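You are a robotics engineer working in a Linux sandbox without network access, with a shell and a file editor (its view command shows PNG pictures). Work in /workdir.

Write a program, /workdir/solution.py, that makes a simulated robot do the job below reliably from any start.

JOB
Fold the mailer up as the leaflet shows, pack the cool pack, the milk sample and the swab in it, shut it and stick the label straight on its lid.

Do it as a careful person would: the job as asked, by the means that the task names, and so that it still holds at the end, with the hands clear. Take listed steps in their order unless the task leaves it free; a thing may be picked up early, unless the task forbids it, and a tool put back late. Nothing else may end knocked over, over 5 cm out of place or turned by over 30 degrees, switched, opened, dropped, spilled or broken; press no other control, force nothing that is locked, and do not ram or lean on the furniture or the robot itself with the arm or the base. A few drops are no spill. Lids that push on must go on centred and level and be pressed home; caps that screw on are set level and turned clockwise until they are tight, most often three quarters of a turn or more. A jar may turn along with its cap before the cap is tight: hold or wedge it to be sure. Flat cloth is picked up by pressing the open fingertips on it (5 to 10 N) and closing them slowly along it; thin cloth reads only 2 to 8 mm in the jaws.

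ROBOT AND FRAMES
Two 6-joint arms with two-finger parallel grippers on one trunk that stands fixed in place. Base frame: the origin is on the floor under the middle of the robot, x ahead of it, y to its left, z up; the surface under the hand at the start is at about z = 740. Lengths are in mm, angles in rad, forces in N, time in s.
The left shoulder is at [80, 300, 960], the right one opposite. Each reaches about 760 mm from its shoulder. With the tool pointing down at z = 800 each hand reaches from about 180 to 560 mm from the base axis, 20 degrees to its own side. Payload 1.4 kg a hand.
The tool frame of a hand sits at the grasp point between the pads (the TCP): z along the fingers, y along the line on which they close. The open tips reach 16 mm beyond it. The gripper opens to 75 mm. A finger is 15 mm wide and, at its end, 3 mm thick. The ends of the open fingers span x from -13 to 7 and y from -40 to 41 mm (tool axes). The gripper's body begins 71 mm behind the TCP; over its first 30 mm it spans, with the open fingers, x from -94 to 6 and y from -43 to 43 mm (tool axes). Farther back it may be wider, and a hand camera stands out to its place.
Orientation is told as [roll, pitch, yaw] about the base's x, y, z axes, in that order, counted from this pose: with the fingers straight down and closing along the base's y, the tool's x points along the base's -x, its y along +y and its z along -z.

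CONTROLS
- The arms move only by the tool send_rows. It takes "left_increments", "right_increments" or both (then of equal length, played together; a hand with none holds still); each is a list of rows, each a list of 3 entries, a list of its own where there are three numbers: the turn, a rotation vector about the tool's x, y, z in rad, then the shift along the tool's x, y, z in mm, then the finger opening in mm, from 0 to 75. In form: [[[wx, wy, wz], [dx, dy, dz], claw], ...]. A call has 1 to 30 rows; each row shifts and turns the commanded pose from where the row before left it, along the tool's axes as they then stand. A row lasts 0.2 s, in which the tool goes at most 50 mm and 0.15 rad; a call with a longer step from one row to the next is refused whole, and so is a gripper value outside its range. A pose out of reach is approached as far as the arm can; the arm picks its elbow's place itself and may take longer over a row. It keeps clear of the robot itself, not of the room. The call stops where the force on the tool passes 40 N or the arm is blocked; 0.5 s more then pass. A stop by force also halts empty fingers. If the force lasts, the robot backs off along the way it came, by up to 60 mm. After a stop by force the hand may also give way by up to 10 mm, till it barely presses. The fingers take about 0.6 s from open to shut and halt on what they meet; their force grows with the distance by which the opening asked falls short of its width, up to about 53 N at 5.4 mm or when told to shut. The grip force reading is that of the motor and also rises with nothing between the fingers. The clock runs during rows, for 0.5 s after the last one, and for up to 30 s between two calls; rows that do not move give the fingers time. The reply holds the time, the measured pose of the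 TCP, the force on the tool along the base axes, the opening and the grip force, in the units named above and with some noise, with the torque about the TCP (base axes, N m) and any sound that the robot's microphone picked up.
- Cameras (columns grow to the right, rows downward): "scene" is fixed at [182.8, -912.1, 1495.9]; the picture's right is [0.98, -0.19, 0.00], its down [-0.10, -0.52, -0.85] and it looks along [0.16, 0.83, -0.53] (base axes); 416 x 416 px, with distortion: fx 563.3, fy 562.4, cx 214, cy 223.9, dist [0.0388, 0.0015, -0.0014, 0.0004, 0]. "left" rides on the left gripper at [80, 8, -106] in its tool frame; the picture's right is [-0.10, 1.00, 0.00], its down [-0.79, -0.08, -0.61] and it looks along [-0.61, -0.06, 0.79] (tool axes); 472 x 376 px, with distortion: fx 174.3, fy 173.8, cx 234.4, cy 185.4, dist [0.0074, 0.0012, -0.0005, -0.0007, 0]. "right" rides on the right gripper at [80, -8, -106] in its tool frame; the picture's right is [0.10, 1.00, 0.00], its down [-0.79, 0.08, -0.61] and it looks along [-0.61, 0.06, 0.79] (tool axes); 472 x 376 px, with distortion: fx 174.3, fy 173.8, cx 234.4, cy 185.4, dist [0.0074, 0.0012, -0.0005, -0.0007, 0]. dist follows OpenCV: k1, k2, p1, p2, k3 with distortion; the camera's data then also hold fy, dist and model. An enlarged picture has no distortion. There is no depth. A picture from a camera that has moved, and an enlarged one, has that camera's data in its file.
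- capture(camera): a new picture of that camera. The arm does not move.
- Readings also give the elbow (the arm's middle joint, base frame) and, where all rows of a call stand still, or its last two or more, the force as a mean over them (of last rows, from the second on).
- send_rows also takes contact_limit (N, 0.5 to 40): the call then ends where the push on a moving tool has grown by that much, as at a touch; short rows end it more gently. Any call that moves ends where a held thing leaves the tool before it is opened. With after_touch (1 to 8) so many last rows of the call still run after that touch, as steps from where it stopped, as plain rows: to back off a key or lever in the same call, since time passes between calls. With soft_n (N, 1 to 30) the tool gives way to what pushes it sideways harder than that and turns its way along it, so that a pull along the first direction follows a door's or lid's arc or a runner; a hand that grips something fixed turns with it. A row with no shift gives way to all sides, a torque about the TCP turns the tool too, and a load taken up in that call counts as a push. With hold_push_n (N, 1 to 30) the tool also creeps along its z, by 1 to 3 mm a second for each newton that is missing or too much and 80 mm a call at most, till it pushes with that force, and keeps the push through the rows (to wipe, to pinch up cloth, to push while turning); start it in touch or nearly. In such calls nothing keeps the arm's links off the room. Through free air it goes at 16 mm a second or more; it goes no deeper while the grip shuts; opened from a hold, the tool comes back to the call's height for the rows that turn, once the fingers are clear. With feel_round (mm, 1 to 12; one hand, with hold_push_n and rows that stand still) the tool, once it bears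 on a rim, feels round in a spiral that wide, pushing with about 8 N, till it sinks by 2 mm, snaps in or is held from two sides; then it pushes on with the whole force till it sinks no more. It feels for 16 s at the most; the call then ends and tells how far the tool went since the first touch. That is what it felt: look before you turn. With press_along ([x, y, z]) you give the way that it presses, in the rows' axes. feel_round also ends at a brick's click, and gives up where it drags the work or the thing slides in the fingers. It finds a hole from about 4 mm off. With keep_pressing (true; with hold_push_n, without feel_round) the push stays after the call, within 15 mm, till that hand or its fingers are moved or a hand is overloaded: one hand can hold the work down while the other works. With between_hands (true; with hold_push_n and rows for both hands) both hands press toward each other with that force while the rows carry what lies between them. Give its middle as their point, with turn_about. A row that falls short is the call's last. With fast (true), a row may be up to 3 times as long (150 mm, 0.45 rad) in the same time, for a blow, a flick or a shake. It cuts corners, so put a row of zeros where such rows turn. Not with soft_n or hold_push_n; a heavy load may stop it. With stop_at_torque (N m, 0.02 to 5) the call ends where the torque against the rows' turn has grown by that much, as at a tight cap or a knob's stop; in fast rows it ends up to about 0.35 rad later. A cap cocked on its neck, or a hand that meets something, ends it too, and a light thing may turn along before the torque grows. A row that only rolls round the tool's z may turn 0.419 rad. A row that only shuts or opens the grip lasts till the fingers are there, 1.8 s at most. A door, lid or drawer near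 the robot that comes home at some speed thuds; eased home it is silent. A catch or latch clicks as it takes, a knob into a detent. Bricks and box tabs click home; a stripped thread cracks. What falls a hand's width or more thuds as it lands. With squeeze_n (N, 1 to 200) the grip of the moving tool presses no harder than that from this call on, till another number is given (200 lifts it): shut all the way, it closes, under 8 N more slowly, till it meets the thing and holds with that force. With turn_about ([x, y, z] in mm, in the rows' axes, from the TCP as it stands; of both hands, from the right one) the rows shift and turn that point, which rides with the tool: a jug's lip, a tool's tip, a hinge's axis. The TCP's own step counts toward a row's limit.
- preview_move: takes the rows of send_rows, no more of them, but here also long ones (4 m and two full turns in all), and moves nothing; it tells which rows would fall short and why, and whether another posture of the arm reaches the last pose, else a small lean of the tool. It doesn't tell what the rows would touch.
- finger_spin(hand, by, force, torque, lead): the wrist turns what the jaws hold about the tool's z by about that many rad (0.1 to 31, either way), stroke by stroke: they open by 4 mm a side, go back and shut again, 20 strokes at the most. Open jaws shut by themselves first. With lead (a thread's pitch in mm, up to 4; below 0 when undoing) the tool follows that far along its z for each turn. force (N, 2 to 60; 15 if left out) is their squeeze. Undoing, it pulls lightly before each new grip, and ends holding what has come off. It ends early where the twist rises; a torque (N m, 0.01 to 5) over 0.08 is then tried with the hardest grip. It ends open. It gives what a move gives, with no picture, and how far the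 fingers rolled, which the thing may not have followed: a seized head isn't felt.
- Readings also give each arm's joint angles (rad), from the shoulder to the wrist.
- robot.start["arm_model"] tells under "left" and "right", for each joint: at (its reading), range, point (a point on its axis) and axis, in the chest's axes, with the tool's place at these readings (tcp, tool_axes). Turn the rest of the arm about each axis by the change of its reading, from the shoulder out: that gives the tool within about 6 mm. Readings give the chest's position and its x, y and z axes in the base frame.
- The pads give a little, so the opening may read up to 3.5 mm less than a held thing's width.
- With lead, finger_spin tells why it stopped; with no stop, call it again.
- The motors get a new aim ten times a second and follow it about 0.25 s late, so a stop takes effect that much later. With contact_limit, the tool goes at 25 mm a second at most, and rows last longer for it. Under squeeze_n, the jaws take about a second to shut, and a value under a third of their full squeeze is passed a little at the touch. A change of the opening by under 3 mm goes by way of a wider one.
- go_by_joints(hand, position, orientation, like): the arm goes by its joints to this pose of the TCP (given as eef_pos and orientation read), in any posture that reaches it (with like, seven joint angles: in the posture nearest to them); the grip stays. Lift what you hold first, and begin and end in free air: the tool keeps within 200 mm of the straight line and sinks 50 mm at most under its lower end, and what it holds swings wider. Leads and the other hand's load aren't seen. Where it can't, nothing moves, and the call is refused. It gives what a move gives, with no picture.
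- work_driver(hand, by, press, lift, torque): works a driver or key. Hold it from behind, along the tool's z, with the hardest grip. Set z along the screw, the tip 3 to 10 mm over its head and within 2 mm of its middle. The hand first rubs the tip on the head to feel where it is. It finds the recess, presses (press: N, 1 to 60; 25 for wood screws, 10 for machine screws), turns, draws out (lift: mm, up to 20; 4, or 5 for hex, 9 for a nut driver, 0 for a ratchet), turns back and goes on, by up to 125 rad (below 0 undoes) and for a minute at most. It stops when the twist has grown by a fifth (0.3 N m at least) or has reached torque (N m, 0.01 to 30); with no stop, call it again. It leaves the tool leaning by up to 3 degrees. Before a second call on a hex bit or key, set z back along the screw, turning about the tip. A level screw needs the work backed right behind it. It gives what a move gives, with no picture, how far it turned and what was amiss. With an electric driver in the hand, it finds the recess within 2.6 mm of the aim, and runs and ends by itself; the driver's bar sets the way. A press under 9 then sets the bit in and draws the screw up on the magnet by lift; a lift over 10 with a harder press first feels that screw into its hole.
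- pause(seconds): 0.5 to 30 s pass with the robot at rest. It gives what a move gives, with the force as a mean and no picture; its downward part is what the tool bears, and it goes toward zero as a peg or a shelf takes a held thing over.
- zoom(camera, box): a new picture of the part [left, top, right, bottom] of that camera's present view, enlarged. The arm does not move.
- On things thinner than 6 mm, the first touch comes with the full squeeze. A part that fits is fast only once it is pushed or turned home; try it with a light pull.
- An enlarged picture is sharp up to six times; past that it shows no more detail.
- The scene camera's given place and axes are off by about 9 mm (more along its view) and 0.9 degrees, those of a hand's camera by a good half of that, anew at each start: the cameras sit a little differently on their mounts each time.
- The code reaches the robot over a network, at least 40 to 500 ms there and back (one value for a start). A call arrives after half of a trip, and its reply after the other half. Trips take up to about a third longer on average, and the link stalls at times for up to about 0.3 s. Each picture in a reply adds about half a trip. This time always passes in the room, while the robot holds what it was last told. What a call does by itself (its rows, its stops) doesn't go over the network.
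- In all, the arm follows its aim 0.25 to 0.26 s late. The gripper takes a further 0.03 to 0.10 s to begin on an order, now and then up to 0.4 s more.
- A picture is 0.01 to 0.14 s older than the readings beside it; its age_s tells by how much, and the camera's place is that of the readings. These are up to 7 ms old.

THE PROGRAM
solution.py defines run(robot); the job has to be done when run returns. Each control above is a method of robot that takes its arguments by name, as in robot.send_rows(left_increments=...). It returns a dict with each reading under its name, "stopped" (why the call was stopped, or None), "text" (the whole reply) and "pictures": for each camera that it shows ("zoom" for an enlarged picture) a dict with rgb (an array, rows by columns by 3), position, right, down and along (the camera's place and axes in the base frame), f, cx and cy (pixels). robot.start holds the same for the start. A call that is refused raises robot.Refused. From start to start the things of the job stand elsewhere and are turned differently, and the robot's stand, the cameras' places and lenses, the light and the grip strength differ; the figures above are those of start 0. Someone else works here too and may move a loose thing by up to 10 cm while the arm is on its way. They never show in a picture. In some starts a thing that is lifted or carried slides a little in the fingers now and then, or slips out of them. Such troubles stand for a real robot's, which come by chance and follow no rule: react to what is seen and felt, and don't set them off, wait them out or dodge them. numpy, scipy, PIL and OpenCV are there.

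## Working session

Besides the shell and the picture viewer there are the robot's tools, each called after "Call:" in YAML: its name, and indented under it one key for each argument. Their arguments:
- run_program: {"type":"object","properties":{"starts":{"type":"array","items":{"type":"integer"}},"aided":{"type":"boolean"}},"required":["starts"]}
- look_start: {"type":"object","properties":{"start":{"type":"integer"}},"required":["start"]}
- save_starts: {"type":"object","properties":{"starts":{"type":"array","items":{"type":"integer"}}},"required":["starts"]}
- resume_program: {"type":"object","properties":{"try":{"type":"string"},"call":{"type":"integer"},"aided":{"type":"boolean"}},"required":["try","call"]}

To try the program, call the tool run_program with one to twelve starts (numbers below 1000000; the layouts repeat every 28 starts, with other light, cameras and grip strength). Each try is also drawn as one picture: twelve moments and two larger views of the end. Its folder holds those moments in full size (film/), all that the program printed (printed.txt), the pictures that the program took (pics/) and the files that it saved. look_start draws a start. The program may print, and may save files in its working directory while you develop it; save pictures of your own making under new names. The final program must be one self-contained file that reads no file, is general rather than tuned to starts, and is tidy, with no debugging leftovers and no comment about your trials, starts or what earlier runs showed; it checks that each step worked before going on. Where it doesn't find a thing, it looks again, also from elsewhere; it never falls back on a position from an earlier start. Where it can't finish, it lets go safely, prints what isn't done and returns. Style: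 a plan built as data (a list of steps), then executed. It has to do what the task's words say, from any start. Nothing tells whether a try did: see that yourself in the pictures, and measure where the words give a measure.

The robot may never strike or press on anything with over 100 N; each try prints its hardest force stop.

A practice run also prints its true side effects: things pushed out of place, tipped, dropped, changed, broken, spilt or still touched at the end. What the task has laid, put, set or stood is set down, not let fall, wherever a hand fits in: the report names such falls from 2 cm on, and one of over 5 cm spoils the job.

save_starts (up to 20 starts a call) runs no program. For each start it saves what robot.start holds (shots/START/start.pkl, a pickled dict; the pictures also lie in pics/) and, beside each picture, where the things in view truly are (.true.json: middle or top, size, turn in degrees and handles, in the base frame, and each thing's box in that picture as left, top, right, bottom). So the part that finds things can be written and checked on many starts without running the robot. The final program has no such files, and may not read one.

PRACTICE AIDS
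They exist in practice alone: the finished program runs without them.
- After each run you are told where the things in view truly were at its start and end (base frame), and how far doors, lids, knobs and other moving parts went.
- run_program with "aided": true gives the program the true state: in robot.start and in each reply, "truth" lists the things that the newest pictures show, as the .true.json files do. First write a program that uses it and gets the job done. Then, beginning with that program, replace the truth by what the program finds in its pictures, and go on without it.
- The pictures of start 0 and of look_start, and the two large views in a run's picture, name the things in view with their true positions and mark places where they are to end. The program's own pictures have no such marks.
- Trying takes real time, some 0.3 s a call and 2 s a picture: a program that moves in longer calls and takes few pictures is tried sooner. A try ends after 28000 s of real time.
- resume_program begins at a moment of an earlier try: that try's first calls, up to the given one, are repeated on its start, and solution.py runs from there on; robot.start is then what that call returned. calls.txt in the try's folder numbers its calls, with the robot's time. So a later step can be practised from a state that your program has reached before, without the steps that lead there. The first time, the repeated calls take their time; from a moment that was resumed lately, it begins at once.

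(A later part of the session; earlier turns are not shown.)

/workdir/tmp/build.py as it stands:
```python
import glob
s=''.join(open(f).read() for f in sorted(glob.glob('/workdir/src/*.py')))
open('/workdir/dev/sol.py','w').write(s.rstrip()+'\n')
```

```bash
cd /workdir; cat src/h_job.py src/i_plan.py; cat dev/prisetest.py | tail -60; cat tmp/ed.py
```

```text
# ---------------------------------------------------------------- the steps

class Job(Hands):
    """The steps of the job.  Each goes on from what is seen, and raises Trouble unless it has worked."""

    def check(self, flap, least):
        self.look()
        if self.box.angles[flap] < least:
            raise Trouble(f"the {title(flap)} stands at only {self.box.angles[flap]:.0f} degrees")

    def rise(self, flap, u, v):
        """How high over the table a point of a flap is."""
        return apply(self.box.frame(flap), (u, v, 0))[2]

    def check_raised(self, flap, u, v):
        self.look()
        if self.rise(flap, u, v) < 12:
            raise Trouble(f"the {title(flap)} still lies on the table")

    def lift_front(self):
        if self.rise("front", -120, 0) < 12:
            self.press(self.left, vec(25, 5, 2.5), stance(-25, 10, 30), 16)
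            self.expect("front", 18, 0, 45)
            self.prise(self.right, -U, vec(-59, -50, 0), 61, lambda lean: stance(90, -lean, -3))
            self.check_raised("front", -120, 0)

    def fold_front(self):
        def leaning(angle):
            return stance(90, np.interp(angle, [20, 50, 110, 140], [-8, -11, -11, -5]), -np.clip((angle - 70) / 2.5, 0, 25))

        self.press(self.left, vec(35, 38, 2.5), stance(-50, 0, 20), 18)
        self.go(self.left, [At(push=-18 * UP - 4 * U)])
        self.crease(self.right, "front", (-106, -55), leaning, 151, 14,
                    grip_at=lambda angle: np.interp(angle, [35, 85], [72, 26]))
        for s in SIDES:
            self.expect(("front ear", s), -20, -50, 10)
        self.expect("front", 90, 10, 110, [{("front ear", s): ears for s in SIDES} for ears in (-28, -14, 0)])
        self.lift_off(self.right, 45)
        self.lift_off(self.left)
        self.check("front", 72)

    def fold_front_ear(self, s):
        arm, holder, ear = self.arm[s], self.arm[-s], ("front ear", s)
        self.press(holder, vec(30, -70 * s, 2.5), stance(20 * s, 0, -25 * s), 10)
        self.crease(arm, ear, (-97, 128 * s), lambda a: stance(s * np.interp(a, [0, 140], [55, -45]), 0, 12 * s), 150)
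        self.lift_off(arm, 50)
        self.lift_off(holder)
        self.expect("front", self.box.angles["front"], 50, 110)
        self.check(ear, 76)

    def right_front(self):
        """Stands the front wall upright, which folding its ears has bent back."""
        if self.box.angles["front"] < 85:
            self.press(self.left, vec(35, 38, 2.5), stance(-50, 0, 20), 12)
            self.crease(self.right, "front", (-106, -55), lambda a: stance(90, -11, -10), 97, 0, 0.5)
            self.expect("front", 88, 60, 110)
            self.lift_off(self.right, 45)
            self.lift_off(self.left)
            self.check("front", 83)

    def lift_back_ear(self, s):
        ear = ("back ear", s)
        if self.rise(ear, 85, 143.5 * s) < 12:
            self.press(self.arm[-s], vec(80, -15 * s, 2.5), stance(0, -10, -12 * s), 15)
            self.expect(ear, 22, 0, 45)
            self.prise(self.arm[s], V * s, vec(85, 87.6 * s, 0), 56, lambda lean: stance(0, 0, lean * s))
            self.check_raised(ear, 85, 143.5 * s)

    def fold_back_ear(self, s):
        arm, holder, ear = self.arm[s], self.arm[-s], ("back ear", s)
        self.press(holder, vec(80, -15 * s, 2.5), stance(0, -10, -12 * s), 15)
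        self.crease(arm, ear, (85, 130.5 * s), lambda a: stance(0, -5, s * np.clip(a / 4, 3, 25)), 150, 13)
        self.lift_off(arm, 45)
        self.lift_off(holder)
        self.check(ear, 76)

    def expect_strip(self, s, likely, others):
        """Notes the shape that a side's strip is likely to have, and those it may have instead."""
        self.box.angles.update(zip(strip(s), likely))
        self.unsure.update({name: [] for name in strip(s)})
        self.unsure["outer", s] = [dict(zip(strip(s), shape)) for shape in [likely] + others]

    def lift_side(self, s):
        flap = ("inner", s)
        if self.rise(flap, 0, 219.5 * s) < 12:
            self.press(self.arm[-s], vec(0, -20 * s, 2.5), stance(0, 0, -10 * s), 16)
            self.expect_strip(s, (0, 4, 18), STRIP_LIFTED)
            self.prise(self.arm[s], V * s, vec(0, 154.5 * s, 0), 65, lambda lean: stance(0, 0, lean * s))
            self.check_raised(flap, 0, 219.5 * s)

    def swing_back(self, s, start, end, lean):
        """Turns the back wall up by one of its ears, gripped firmly; the other hand hands it over."""
        arm, partner, ear = self.arm[s], self.arm[-s], ("back ear", s)

        def at(angle):
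            F = self.box.bent({ear: 90, "back": angle}).frame(ear)
            return At(apply(F, (95, 124 * s, CARD / 2)), stance(0, lean + start - angle + 3 * s))

        self.pinch(arm, at(start).p, at(start).R, 32, 36)
        if partner.engaged:
            self.shift_held(BOX_POSES)
            self.release(partner)
        self.go(arm, [at(a) for a in spaced(start, end, 4)[1:]] + [At(push=-2 * UP)], 8)
        self.box.angles.update({ear: 90, "back": end})

    def shift_held(self, needs):
        """While both hands hold the mailer, takes it to where these poses can be reached."""
        goal = self.work_place(needs)
        if goal is not self.box.place:
            grips = {arm: self.aimed(arm) for arm in self.arm.values()}
            self.rig.move({arm: [At(M[:3, 3], M[:3, :3]), At()] for arm, M in grips.items()}, goal, 6)
            self.box.place = goal

    def raise_back(self):
        """Leaves the left hand holding the back wall up by its ear."""
        if self.box.angles["back"] < 25:
            self.swing_back(-1, self.box.angles["back"], 45, np.clip((350 - self.box.place[0, 3]) / 2, 0, 30))
        self.swing_back(1, self.box.angles["back"], 90, 0)
        self.hold_back(90, 75, 12)
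        self.expect("back", 88, 30, 100)

    def hold_back(self, back, ear, force):
        """Moves the left hand, which grips the back wall's ear, and presses the mailer down by it."""
        flap, box = ("back ear", 1), self.box.bent({"back": back, ("back ear", 1): ear})
        M = box.frame(flap) @ inverse(self.box.frame(flap)) @ self.aimed(self.left)
        self.go(self.left, [At(M[:3, 3], M[:3, :3], push=-force * (UP + V / 6)), At()], 8)
        self.box = box

    def at_strip(self, s, out, z, tilt, grip=0, across=0, down=0):
        """A waypoint for the inner fingertip's leading corner, with the hand tilted outward."""
        R = about(U, -s * tilt) @ stance(0, np.interp(out, [125, 200], [-32, -5]))
        corner, push = R @ (6, -s * grip / 2, 0) * (0, 1, 1), -s * V * across - UP * down
        return At(vec(-8, out * s, z) - corner + push * (0.4, 0.4, 0.1), R, grip, push)

    def stand_strip(self, s):
        """Scoops a side's strip up, stands its wall upright and begins to bend the rest over it."""
        arm, at, lying = self.arm[s], partial(self.at_strip, s), self.box.angles["outer", s] < 25
        self.reach(arm, *(at(232, 18, 25) if lying else at(185, 60, 45))[:2])
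        self.expect_strip(s, STRIP_LOCKED, STRIP_LIFTED + STRIP_SPRUNG)
        if lying:
            self.go(arm, [at(230, 5, 25), at(210, 6, 30, 0, 0.7), at(201, 27, 34, 0, 0.7), at(189, 49, 38, 0, 0.7),
                          at(171, 68, 42, 0, 0.7), at(146, 81, 45, 0, 0.7)], 6)
        upright = at(94, 48, 45, 16, 1.8)
        self.go(arm, [at(122, 76, 45, 0, 0.7), at(105, 54, 45, 16, 1.2), upright, At()], 8)
        self.box.place = self.box.place @ pose(V * np.clip(self.where(arm)[1, 3] - upright.p[1], -8, 8))
        self.go(arm, [at(93, 68, 45, 16, 1.5), at(90, 77, 45, 16, 2)], 8)
        self.go(arm, [at(84, 76, 45, 16, 3, 0.5), at(81, 70, 45, 17, 2.5, 2.5), at(81, 67, 45, 24, 2, 3)], 3)

    def roll_strip(self, s):
        """Rolls the strip down inside the wall.

        The weaker crease would take all the bending, so the inner finger goes down right
        beside the wall's top, while the outer one keeps the wall upright.
        """
        arm, at = self.arm[s], partial(self.at_strip, s)
        self.go(arm, [at(80, 59, 42, 24, 1.5, 6), at(79, 51, 32, 18, 1.5, 8)], 3)
        self.rig.wait(4)
        with suppress(Trouble):
            self.go(arm, [at(70, 38, 14, 26, 1, 6), at(72, 24, 0, 24, 0, 6), at(76, 13, -3, 21, 0, 5), At(),
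                          at(79, 11, -5, 16, 0, 5), at(82, 8, -5, 9, 0, 5), At(), At()], 10)

    def lock_strip(self, s, clicks):
        """Wipes down the double wall while pinching it, till its tabs click; then presses them home."""
        arm = self.arm[s]
        for lean, tightest, force in [(5, 9, 6), (8, 7, 10), (3, 5, 14), (5, 5, 10)]:
            if self.rig.clicks < clicks:
                self.go(arm, [At(grip=21, push=NONE), At(vec(-8, 86.5 * s, 26), stance(0, -32, -lean * s))], 8)
                self.go(arm, [At(vec(-8, 87 * s, 23), push=-force * UP), At(vec(-8, 87 * s, 12), grip=tightest),
                              At(), At(), At(vec(-8, 87 * s, 7), grip=15), At()], 1.2)
        self.go(arm, [At(grip=22, push=NONE), At(vec(-8, 87 * s, 16), stance(0, -32)), At(vec(-8, 86 * s, 76))], 12)
        if self.rig.clicks >= clicks - 1:
            self.go(arm, [At(grip=3), At(), At(vec(-8, 85.5 * s, 67))], 5)
            self.go(arm, [At(vec(-8, 85.5 * s, 62), push=-16 * UP), At(), At()], 5)
        self.lift_off(arm, 35)

    def close_side(self, s):
        """Rolls a side wall over its ears, while the other hand holds the mailer.

        The wall's top only fits in if the back wall doesn't lean inward.
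        """
        holder, clicks = self.arm[-s], self.rig.clicks + 2
        if self.box.angles["outer", s] < 78:
            if s < 0:
                self.raise_back()
                self.look()
            else:
                self.pinch(holder, vec(-61, -35, 38), stance(90, -3, -40))
                self.go(holder, [At(push=-6 * UP + V)])
            for attempt in range(ROUNDS):
                if s < 0 and attempt:
                    self.hold_back(90, 75, 12)
                self.stand_strip(s)
                if s < 0:
                    self.hold_back(86, 75, 0)
                self.roll_strip(s)
                self.lock_strip(s, clicks)
                if self.rig.clicks < clicks:
                    self.look()
                if self.box.angles["outer", s] > 78:
                    break
            if s < 0:
                self.hold_back(86, 100, 0)
            self.release(holder)
            self.expect("back", 85, 30, 100)
            self.expect_strip(s, STRIP_LOCKED, STRIP_SPRUNG)
            self.check(("outer", s), 78)
        self.box.angles.update(zip(strip(s), STRIP_LOCKED))

    def pack(self, name):
        """Puts an item in; one that lies awkwardly is first set down nearer, for another grip."""
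        for _ in range(2):
            goal = self.box.place @ PACKED[name]
            self.carry(name, [goal] + self.spare_places(name, self.box.points()))
            if norm((self.items[name] - goal)[:3, 3]) < 1:
                place, score = fit_marks(self.look(), ITEMS[name].marks[:1], self.items[name], (6, 3))
                place = inverse(self.box.place) @ place
                if score > 0.2 and (abs(place[:2, 3]) < (40, 62)).all():
                    self.packed[name] = place
                    del self.items[name]
                    return
        raise Trouble(f"the {name} isn't in the box")

    def lid_stance(self, s):
        return stance(-90 * s, (90 - self.box.angles["back"] - self.box.angles["lid"]) * 1.4, 45 * s)

    def fold_wing(self, s):
        arm, holder = self.arm[s], self.arm[-s]
        self.pinch(holder, apply(self.box.frame("lid"), (218, -47 * s, CARD / 2)), self.lid_stance(-s), 70, 40)
        self.crease(arm, ("wing", s), (190, 120 * s),
                    lambda a: stance(-90 * s, np.interp(a, [0, 160], [15, -20]), 45 * s), 142, run_up=24)
        self.release(arm, 0, 50)
        self.release(holder, 40, 80)
        self.expect("lid", self.box.angles["lid"], -25, 40)
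        self.check(("wing", s), 72)

    def back_up(self):
        """Sets the right fingertips behind the back wall, so that the box can't slide away.

        Returns their waypoint for each force that they have to take.
        """
        R = stance(0, 22, -58)
        p = self.touching(self.right, self.box, "back", (103, -8), R)
        self.reach(self.right, p + 20 * U, R)
        self.go(self.right, [At(p)], 6)
        return lambda force: At(p - 0.4 * force * U, push=-force * U)

    def back_off(self):
        self.go(self.right, [At(self.aimed(self.right)[:3, 3] + 20 * U, push=NONE)], 8)
        self.right.engaged = False

    def fold_tuck(self):
        arm, rest, peak = self.left, self.box.angles["tuck"], 86
        grip = pose((260, 20, CARD / 2), self.box.frame("lid")[:3, :3].T @ self.lid_stance(1))
        backing = self.back_up()

        def at(angle, force):
            M = self.box.bent({"tuck": angle}).frame("tuck") @ grip
            return At(M[:3, 3] + 0.4 * force * U, M[:3, :3], 0, force * U), backing(force)

        self.pinch(arm, *at(rest, 0)[0][:2], 65, 40)
        self.expect("tuck", 0.6 * peak, 0, 90)
        self.both(arm, self.right, [at(a, 0.4 + a / 90) for a in spaced(rest, peak, 6)] + [(At(), At())] * 25
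                  + [at(a, 0) for a in spaced(peak, 0.6 * peak, 6)], 20)
        self.release(arm, 24, 65)
        self.back_off()
        self.expect("lid", self.box.angles["lid"], -25, 40)
        self.check("tuck", 38)

    def shut_lid(self):
        """Straddles the lid's front edge: one finger steers the tuck in, the other keeps the lid down."""
        arm, rest = self.left, self.box.angles["tuck"]
        rise = 180 - self.box.angles["back"] - self.box.angles["lid"]
        backing = self.back_up()

        def at(rise, tuck, spot, free, force, down):
            box = self.box.bent({"lid": 180 - self.box.angles["back"] - rise, "tuck": max(tuck, rest)})
            near = apply(box.frame("tuck" if spot > 235 else "lid"), (spot, -8, 0))
            far = apply(box.frame("lid"), (203, -8, 0))
            lean = np.degrees(np.arctan2(near[2] - far[2], far[0] - near[0]))
            tilt = about(V, np.interp(free, [0, 1], [min(lean, -10), -10]))
            grip = np.interp(free, [0, 1], [norm(far - near), 66])
            p = near + tilt[:, 0] * grip / 2 if lean > -10 else far - tilt[:, 0] * grip / 2
            return At(p + 0.4 * force * U, tilt @ about(U, -25) @ stance(-90), grip, force * U - down * UP), backing(force)

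        keys = [(max(rise, 50) + 14, 0, 220, 0, 0, 0), (np.clip(rise, 50, 62), rest, 220, 0, 0, 0.7),
                (np.clip(rise, 50, 56), rest + 5, 250, 0, 0, 1), (50, max(70, rest + 10), 273, 0, 0.3, 1.5),
                (45, max(80, rest + 15), 273, 0, 1.5, 1), (41, 95, 273, 0, 2.5, 1), (39, 108, 273, 0, 3.5, 1),
                (30, 109, 273, 0, 3.5, 1), (23, 106, 273, 0, 2.5, 2), (20, 104, 273, 1, 0, 2),
                (10, 100, 273, 1, 0, 3), (0, 95, 273, 1, 0, 5), (-3, 92, 273, 1, 0, 9)]
        pairs = [at(*key) for a, b in zip(keys, keys[1:]) for key in np.linspace(a, b, 4)[:-1]] + [at(*keys[-1])]
        self.reach(arm, *pairs[0][0][:3])
        self.expect("lid", 180 - self.box.angles["back"], -10, 105)
        self.expect("tuck", 85, 40, 110)
        self.both(arm, self.right, pairs, 8)
        self.rig.wait(3)
        self.back_off()
        self.lift_off(arm, 50)
        self.check("lid", 172 - self.box.angles["back"])

    def label_stance(self):
        """The pinch on the label's free end, with the camera on the side that leaves the arm more room."""
        def room(R):
            return min(self.right.slack(self.right.posture(self.label @ pose(p, R)), 36).min()
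                       for p in (vec(-29, 0, 2) - 35 * R[:, 2], vec(15, 0, 90)))

        usual, other = (about(V, -40) @ stance(yaw) for yaw in (90, -90))
        return usual if room(usual) > min(room(other), 2) else other

    def stick_label(self):
        arm, rig, start, end = self.right, self.rig, vec(-29, 0, 2), vec(-35, -13, 63)
        self.label = self.inspect(arm, "label", self.label)
        R, slope = self.label_stance(), vec(1 - cos(55), 0, sin(55))
        self.make_ready(poses((-1, end + 17 * slope, R, 10), (-1, end + 77 * slope + 22 * UP, R, 0),
                              (-1, end + vec(-55, 0, 30), R, 10), (1, (-33, -13, 61), stance(-90, 0, 25), 0)))
        self.travel(arm, self.label @ pose(start - 35 * R[:, 2], R), 36)
        arm.engaged = True
        rig.move({arm: [At(start), At(), At(vec(-25, 0, 15), grip=14), At(grip=0), At(), At(), At()]}, self.label, 5)
        rig.move({arm: [At(vec(-32, 0, 0) + far * slope) for far in spaced(20, 110, 10)]}, self.label, 5)
        arm.load = lattice((0, -30, 0), (80, 30, 0), 10).reshape(-1, 3) @ about(V, 65).T @ R
        path = [At(end + far * slope) for far in spaced(77, 17, 6)] + [At(push=-UP)]
        self.reach(arm, path[0].p + 22 * UP, R)
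        self.go(arm, path, 5)
        arm.load = NO_POINTS
        self.press(self.left, vec(10, -13, 62), stance(-90, 12, 35), 8)
        p = self.aimed(arm)[:3, 3]
        self.go(arm, [At(grip=10), At(), At(), At(p - 12 * U - 3 * UP), At(p - 30 * U - 3 * UP), At(p - 60 * U + 20 * UP)], 4)
        arm.engaged = False
        self.lift_off(self.left)
        self.press(self.left, vec(-33, -13, 61), stance(-90, 0, 25), 8)
        self.lift_off(self.left)

    def stand_back(self):
        self.let_go()
        for arm in self.arm.values():
            with suppress(Trouble):
                self.park(arm)

    def perform(self, step):
        """Does a step, and after a mishap looks again and does it anew.  Tells whether it worked."""
        for attempt in range(TRIES):
            try:
                if attempt and self.leaflet is not None:
                    self.let_go()
                    self.look(far=32)
                if step.needs:
                    self.make_ready(step.needs)
                step.action(self, *step.arguments)
                return True
            except Trouble as trouble:
                print(f"Trying to {step.words}: {trouble}.")
        return False
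# ---------------------------------------------------------------- the plan

Step = namedtuple("Step", "words action arguments needs", defaults=[(), ()])
TRIES = 4
ROUNDS = 3
SIDES = {1: "left", -1: "right"}

FRONT_POSES = together((-1, (-99, -50, 44), stance(90, -4, -3), 72), (1, (25, 5, 2), stance(-25, 10, 30), 0))
UPRIGHT_POSES = poses((-1, (-85, -55, 47), stance(90, -11, -10), 0), (1, (35, 38, 16), stance(-50, 0, 20), 0))
FRONT_EAR_POSES = {s: poses((s, (-101, 111 * s, 40), stance(55 * s, 0, 12 * s), 0),
                            (-s, (30, -70 * s, 16), stance(20 * s, 0, -25 * s), 0)) for s in SIDES}
BACK_EAR_POSES = {s: poses((s, (85, 154 * s, 14), stance(0, -5, 4 * s), 0),
                           (-s, (80, -15 * s, 16), stance(0, -10, -12 * s), 0)) for s in SIDES}
STRIP_POSES = {s: poses((s, (0, 201 * s, 14), stance(0, 0, 8 * s), 56),
                        (-s, (0, -20 * s, 16), stance(0, 0, -10 * s), 0)) for s in SIDES}
BACK_POSES = poses((-1, (93, -88, 70), stance(0, -3), 36), (-1, (85, -88, 60), stance(0, -25), 0),
                   (1, (85, 88, 90), stance(0, 3), 36))
ROLL_POSES = {s: poses((s, (-8, 85 * s, 20), stance(0, -32), 34),
                       (s, (-8, 87 * s, 60), about(U, -45 * s) @ stance(0, -32), 18),
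                       (s, (-8, 230 * s, 10), about(U, -25 * s) @ stance(0, -5), 0)) for s in SIDES}
LID_POSES = poses((-1, (87, -8, 45), stance(0, 22, -58), 0), (1, (94, -8, 211), stance(-90, -10, 25), 64),
                  (1, (-54, -8, 63), stance(-90, -10, 25), 66), (1, (68, 66, 248), stance(-90, 3, 45), 40),
                  *[(s, (92, 120 * s, 131), stance(-90 * s, 15, 45 * s), 0) for s in SIDES])
BOX_POSES = poses((1, (23, 94, 37), stance(-10, -42, 9), 0)) + ROLL_POSES[-1] + ROLL_POSES[1] + LID_POSES

PLAN = [
    Step("measure the arms against the blank", Job.calibrate_arms),
    Step("find the things on the table", Job.survey_table),
    Step("lift the front wall off the table", Job.lift_front, (), FRONT_POSES),
    Step("fold the front wall up", Job.fold_front, (), FRONT_POSES),
    *[Step(f"fold the {SIDES[s]} front ear in", Job.fold_front_ear, (s,), FRONT_EAR_POSES[s]) for s in SIDES],
    Step("stand the front wall upright", Job.right_front, (), UPRIGHT_POSES),
    *[Step(f"{verb} the {SIDES[s]} back ear", action, (s,), BACK_EAR_POSES[s])
      for s in SIDES for verb, action in (("lift", Job.lift_back_ear), ("fold", Job.fold_back_ear))],
    *[Step(f"lift the {SIDES[s]} side off the table", Job.lift_side, (s,), STRIP_POSES[s]) for s in SIDES],
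    Step("raise the back wall and roll the right side over its ears", Job.close_side, (-1,), BACK_POSES),
    Step("roll the left side over its ears", Job.close_side, (1,), ROLL_POSES[1][:2]),
    *[Step(f"pack the {name}", Job.pack, (name,)) for name in ITEMS],
    *[Step(f"fold the lid's {SIDES[s]} wing", Job.fold_wing, (s,), LID_POSES) for s in SIDES],
    Step("fold the tuck flap", Job.fold_tuck, (), LID_POSES),
    Step("shut the lid", Job.shut_lid, (), LID_POSES),
    Step("stick the label on the lid", Job.stick_label),
]


def run(robot):
    job = Job(robot)
    for number, step in enumerate(PLAN):
        if not job.perform(step):
            print("Not done: " + "; ".join(step.words for step in PLAN[number:]) + ".")
            break
    job.stand_back()
import sys; sys.path.insert(0,'/workdir/dev')
from h import *
def trial(j,lean,F,tilt,g,down,v=-50,slow=8):
    arm,holder=j.right,j.left; out=-U; reach=61; hinge=vec(-59,v,0); R=stance(90,-lean,tilt)
    weight=holder.push@j.box.place[:3,:3]
    centre=hinge-R[:,1]*np.sign(R[:,1]@out)*g/2; edge=centre+reach*out
    def at(angle,dn=0):
        p=centre+reach*(out*cos(angle)+UP*sin(angle))-0.45*F*out
        return At(p,push=-out*F-UP*max(F*(sin(angle)-0.2),dn)),At(push=weight+0.6*F*out)
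    if not arm.engaged: j.reach(arm,edge+7*out+14*UP,R,g)
    j.go(arm,[At(edge+7*out+6*UP,R,g),At(edge+7*out+UP),At(edge+5*out,push=-6*UP),At(edge,push=-2*out-4.5*UP)],5)
    j.both(arm,holder,[at(0,d) for d in down],8)
    w=j.where(arm); ang=np.degrees(np.arcsin(-w[0,2]))
    j.both(arm,holder,[at(a) for a in (0,0.7,1.5,*spaced(3,slow,2.5))],8)
    f=j.rig.ang['front']; w2=j.where(arm)
    brief(f'lean {lean} F {F} tilt {tilt} g {g} down {down} v {v} slow {slow}: at',w[:3,3].round(1),'ang %.1f'%-ang,'-> front %.1f'%f,w2[:3,3].round(), xyy(inverse(j.box.place)@j.rig.true_box().place))
    p=j.aimed(arm)[:3,3]
    j.both(arm,holder,[(At(p+8*out,push=NONE),At(push=weight)),(At(vec(*(edge+9*out)[:2],p[2]+3)),At())],8)
@guarded
def run(robot):
    j=begin(robot,('079_start4',186),Watch); r=j.rig; r.absorb(robot.start); r.verbose=0
    for a in j.arm.values(): a.grip=r.width(a); r.rein_in(a)
    r.call('capture',camera='scene'); j.box=r.true_box(); j.items={n:r.true_thing(n) for n in ITEMS}; j.look()
    j.press(j.left,vec(25,5,2.5),stance(-25,10,30),16)
    D=(4.5,3,2,2)
    for a in [(4,10,-3,60,D,-50,e) for e in (10.5,13,13,15.5)]+[(8,7,-3,60,D,-50,13),(8,10,-3,60,D,-50,13),(4,6,-3,60,D,-50,13),(8,7,-3,0,D,-50,13),(0,7,-3,0,D,-50,13)]+[(4,10,-3,60,D,-50,e) for e in (18,23,30)]:
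        try: trial(j,*a)
        except Trouble: brief(a,blame()[:120]); r.rein_in(j.right); j.press(j.left,vec(25,5,2.5),stance(-25,10,30),16)
import sys,glob
def sub(a,b,n=1):
    fs=[f for f in glob.glob('/workdir/src/*.py')+['/workdir/dev/h.py'] if a in open(f).read()]
    assert len(fs)==1,(len(fs),a[:80])
    s=open(fs[0]).read(); assert n is None or s.count(a)==n,(s.count(a),a[:80]); open(fs[0],'w').write(s.replace(a,b))
def method(name,new):
    """replace a def (by exact 'def name(' ) with new text"""
    import re
    fs=[f for f in glob.glob('/workdir/src/*.py') if re.search(r'^ {0,4}def '+name+r'\(',open(f).read(),re.M)]
    assert len(fs)==1,(fs,name)
    L=open(fs[0]).read().split('\n'); i=[k for k,l in enumerate(L) if re.match(r' {0,4}def '+name+r'\(',l)]; assert len(i)==1,i; i=i[0]
    ind=len(L[i])-len(L[i].lstrip()); j=i+1
    while j<len(L) and (not L[j].strip() or len(L[j])-len(L[j].lstrip())>ind): j+=1
    while not L[j-1].strip(): j-=1
    new=new.strip('\n')
    L[i:j+(0 if new else 1)]=new.split('\n') if new else []; open(fs[0],'w').write('\n'.join(L))
def build():
    exec(open('/workdir/tmp/build.py').read())
```

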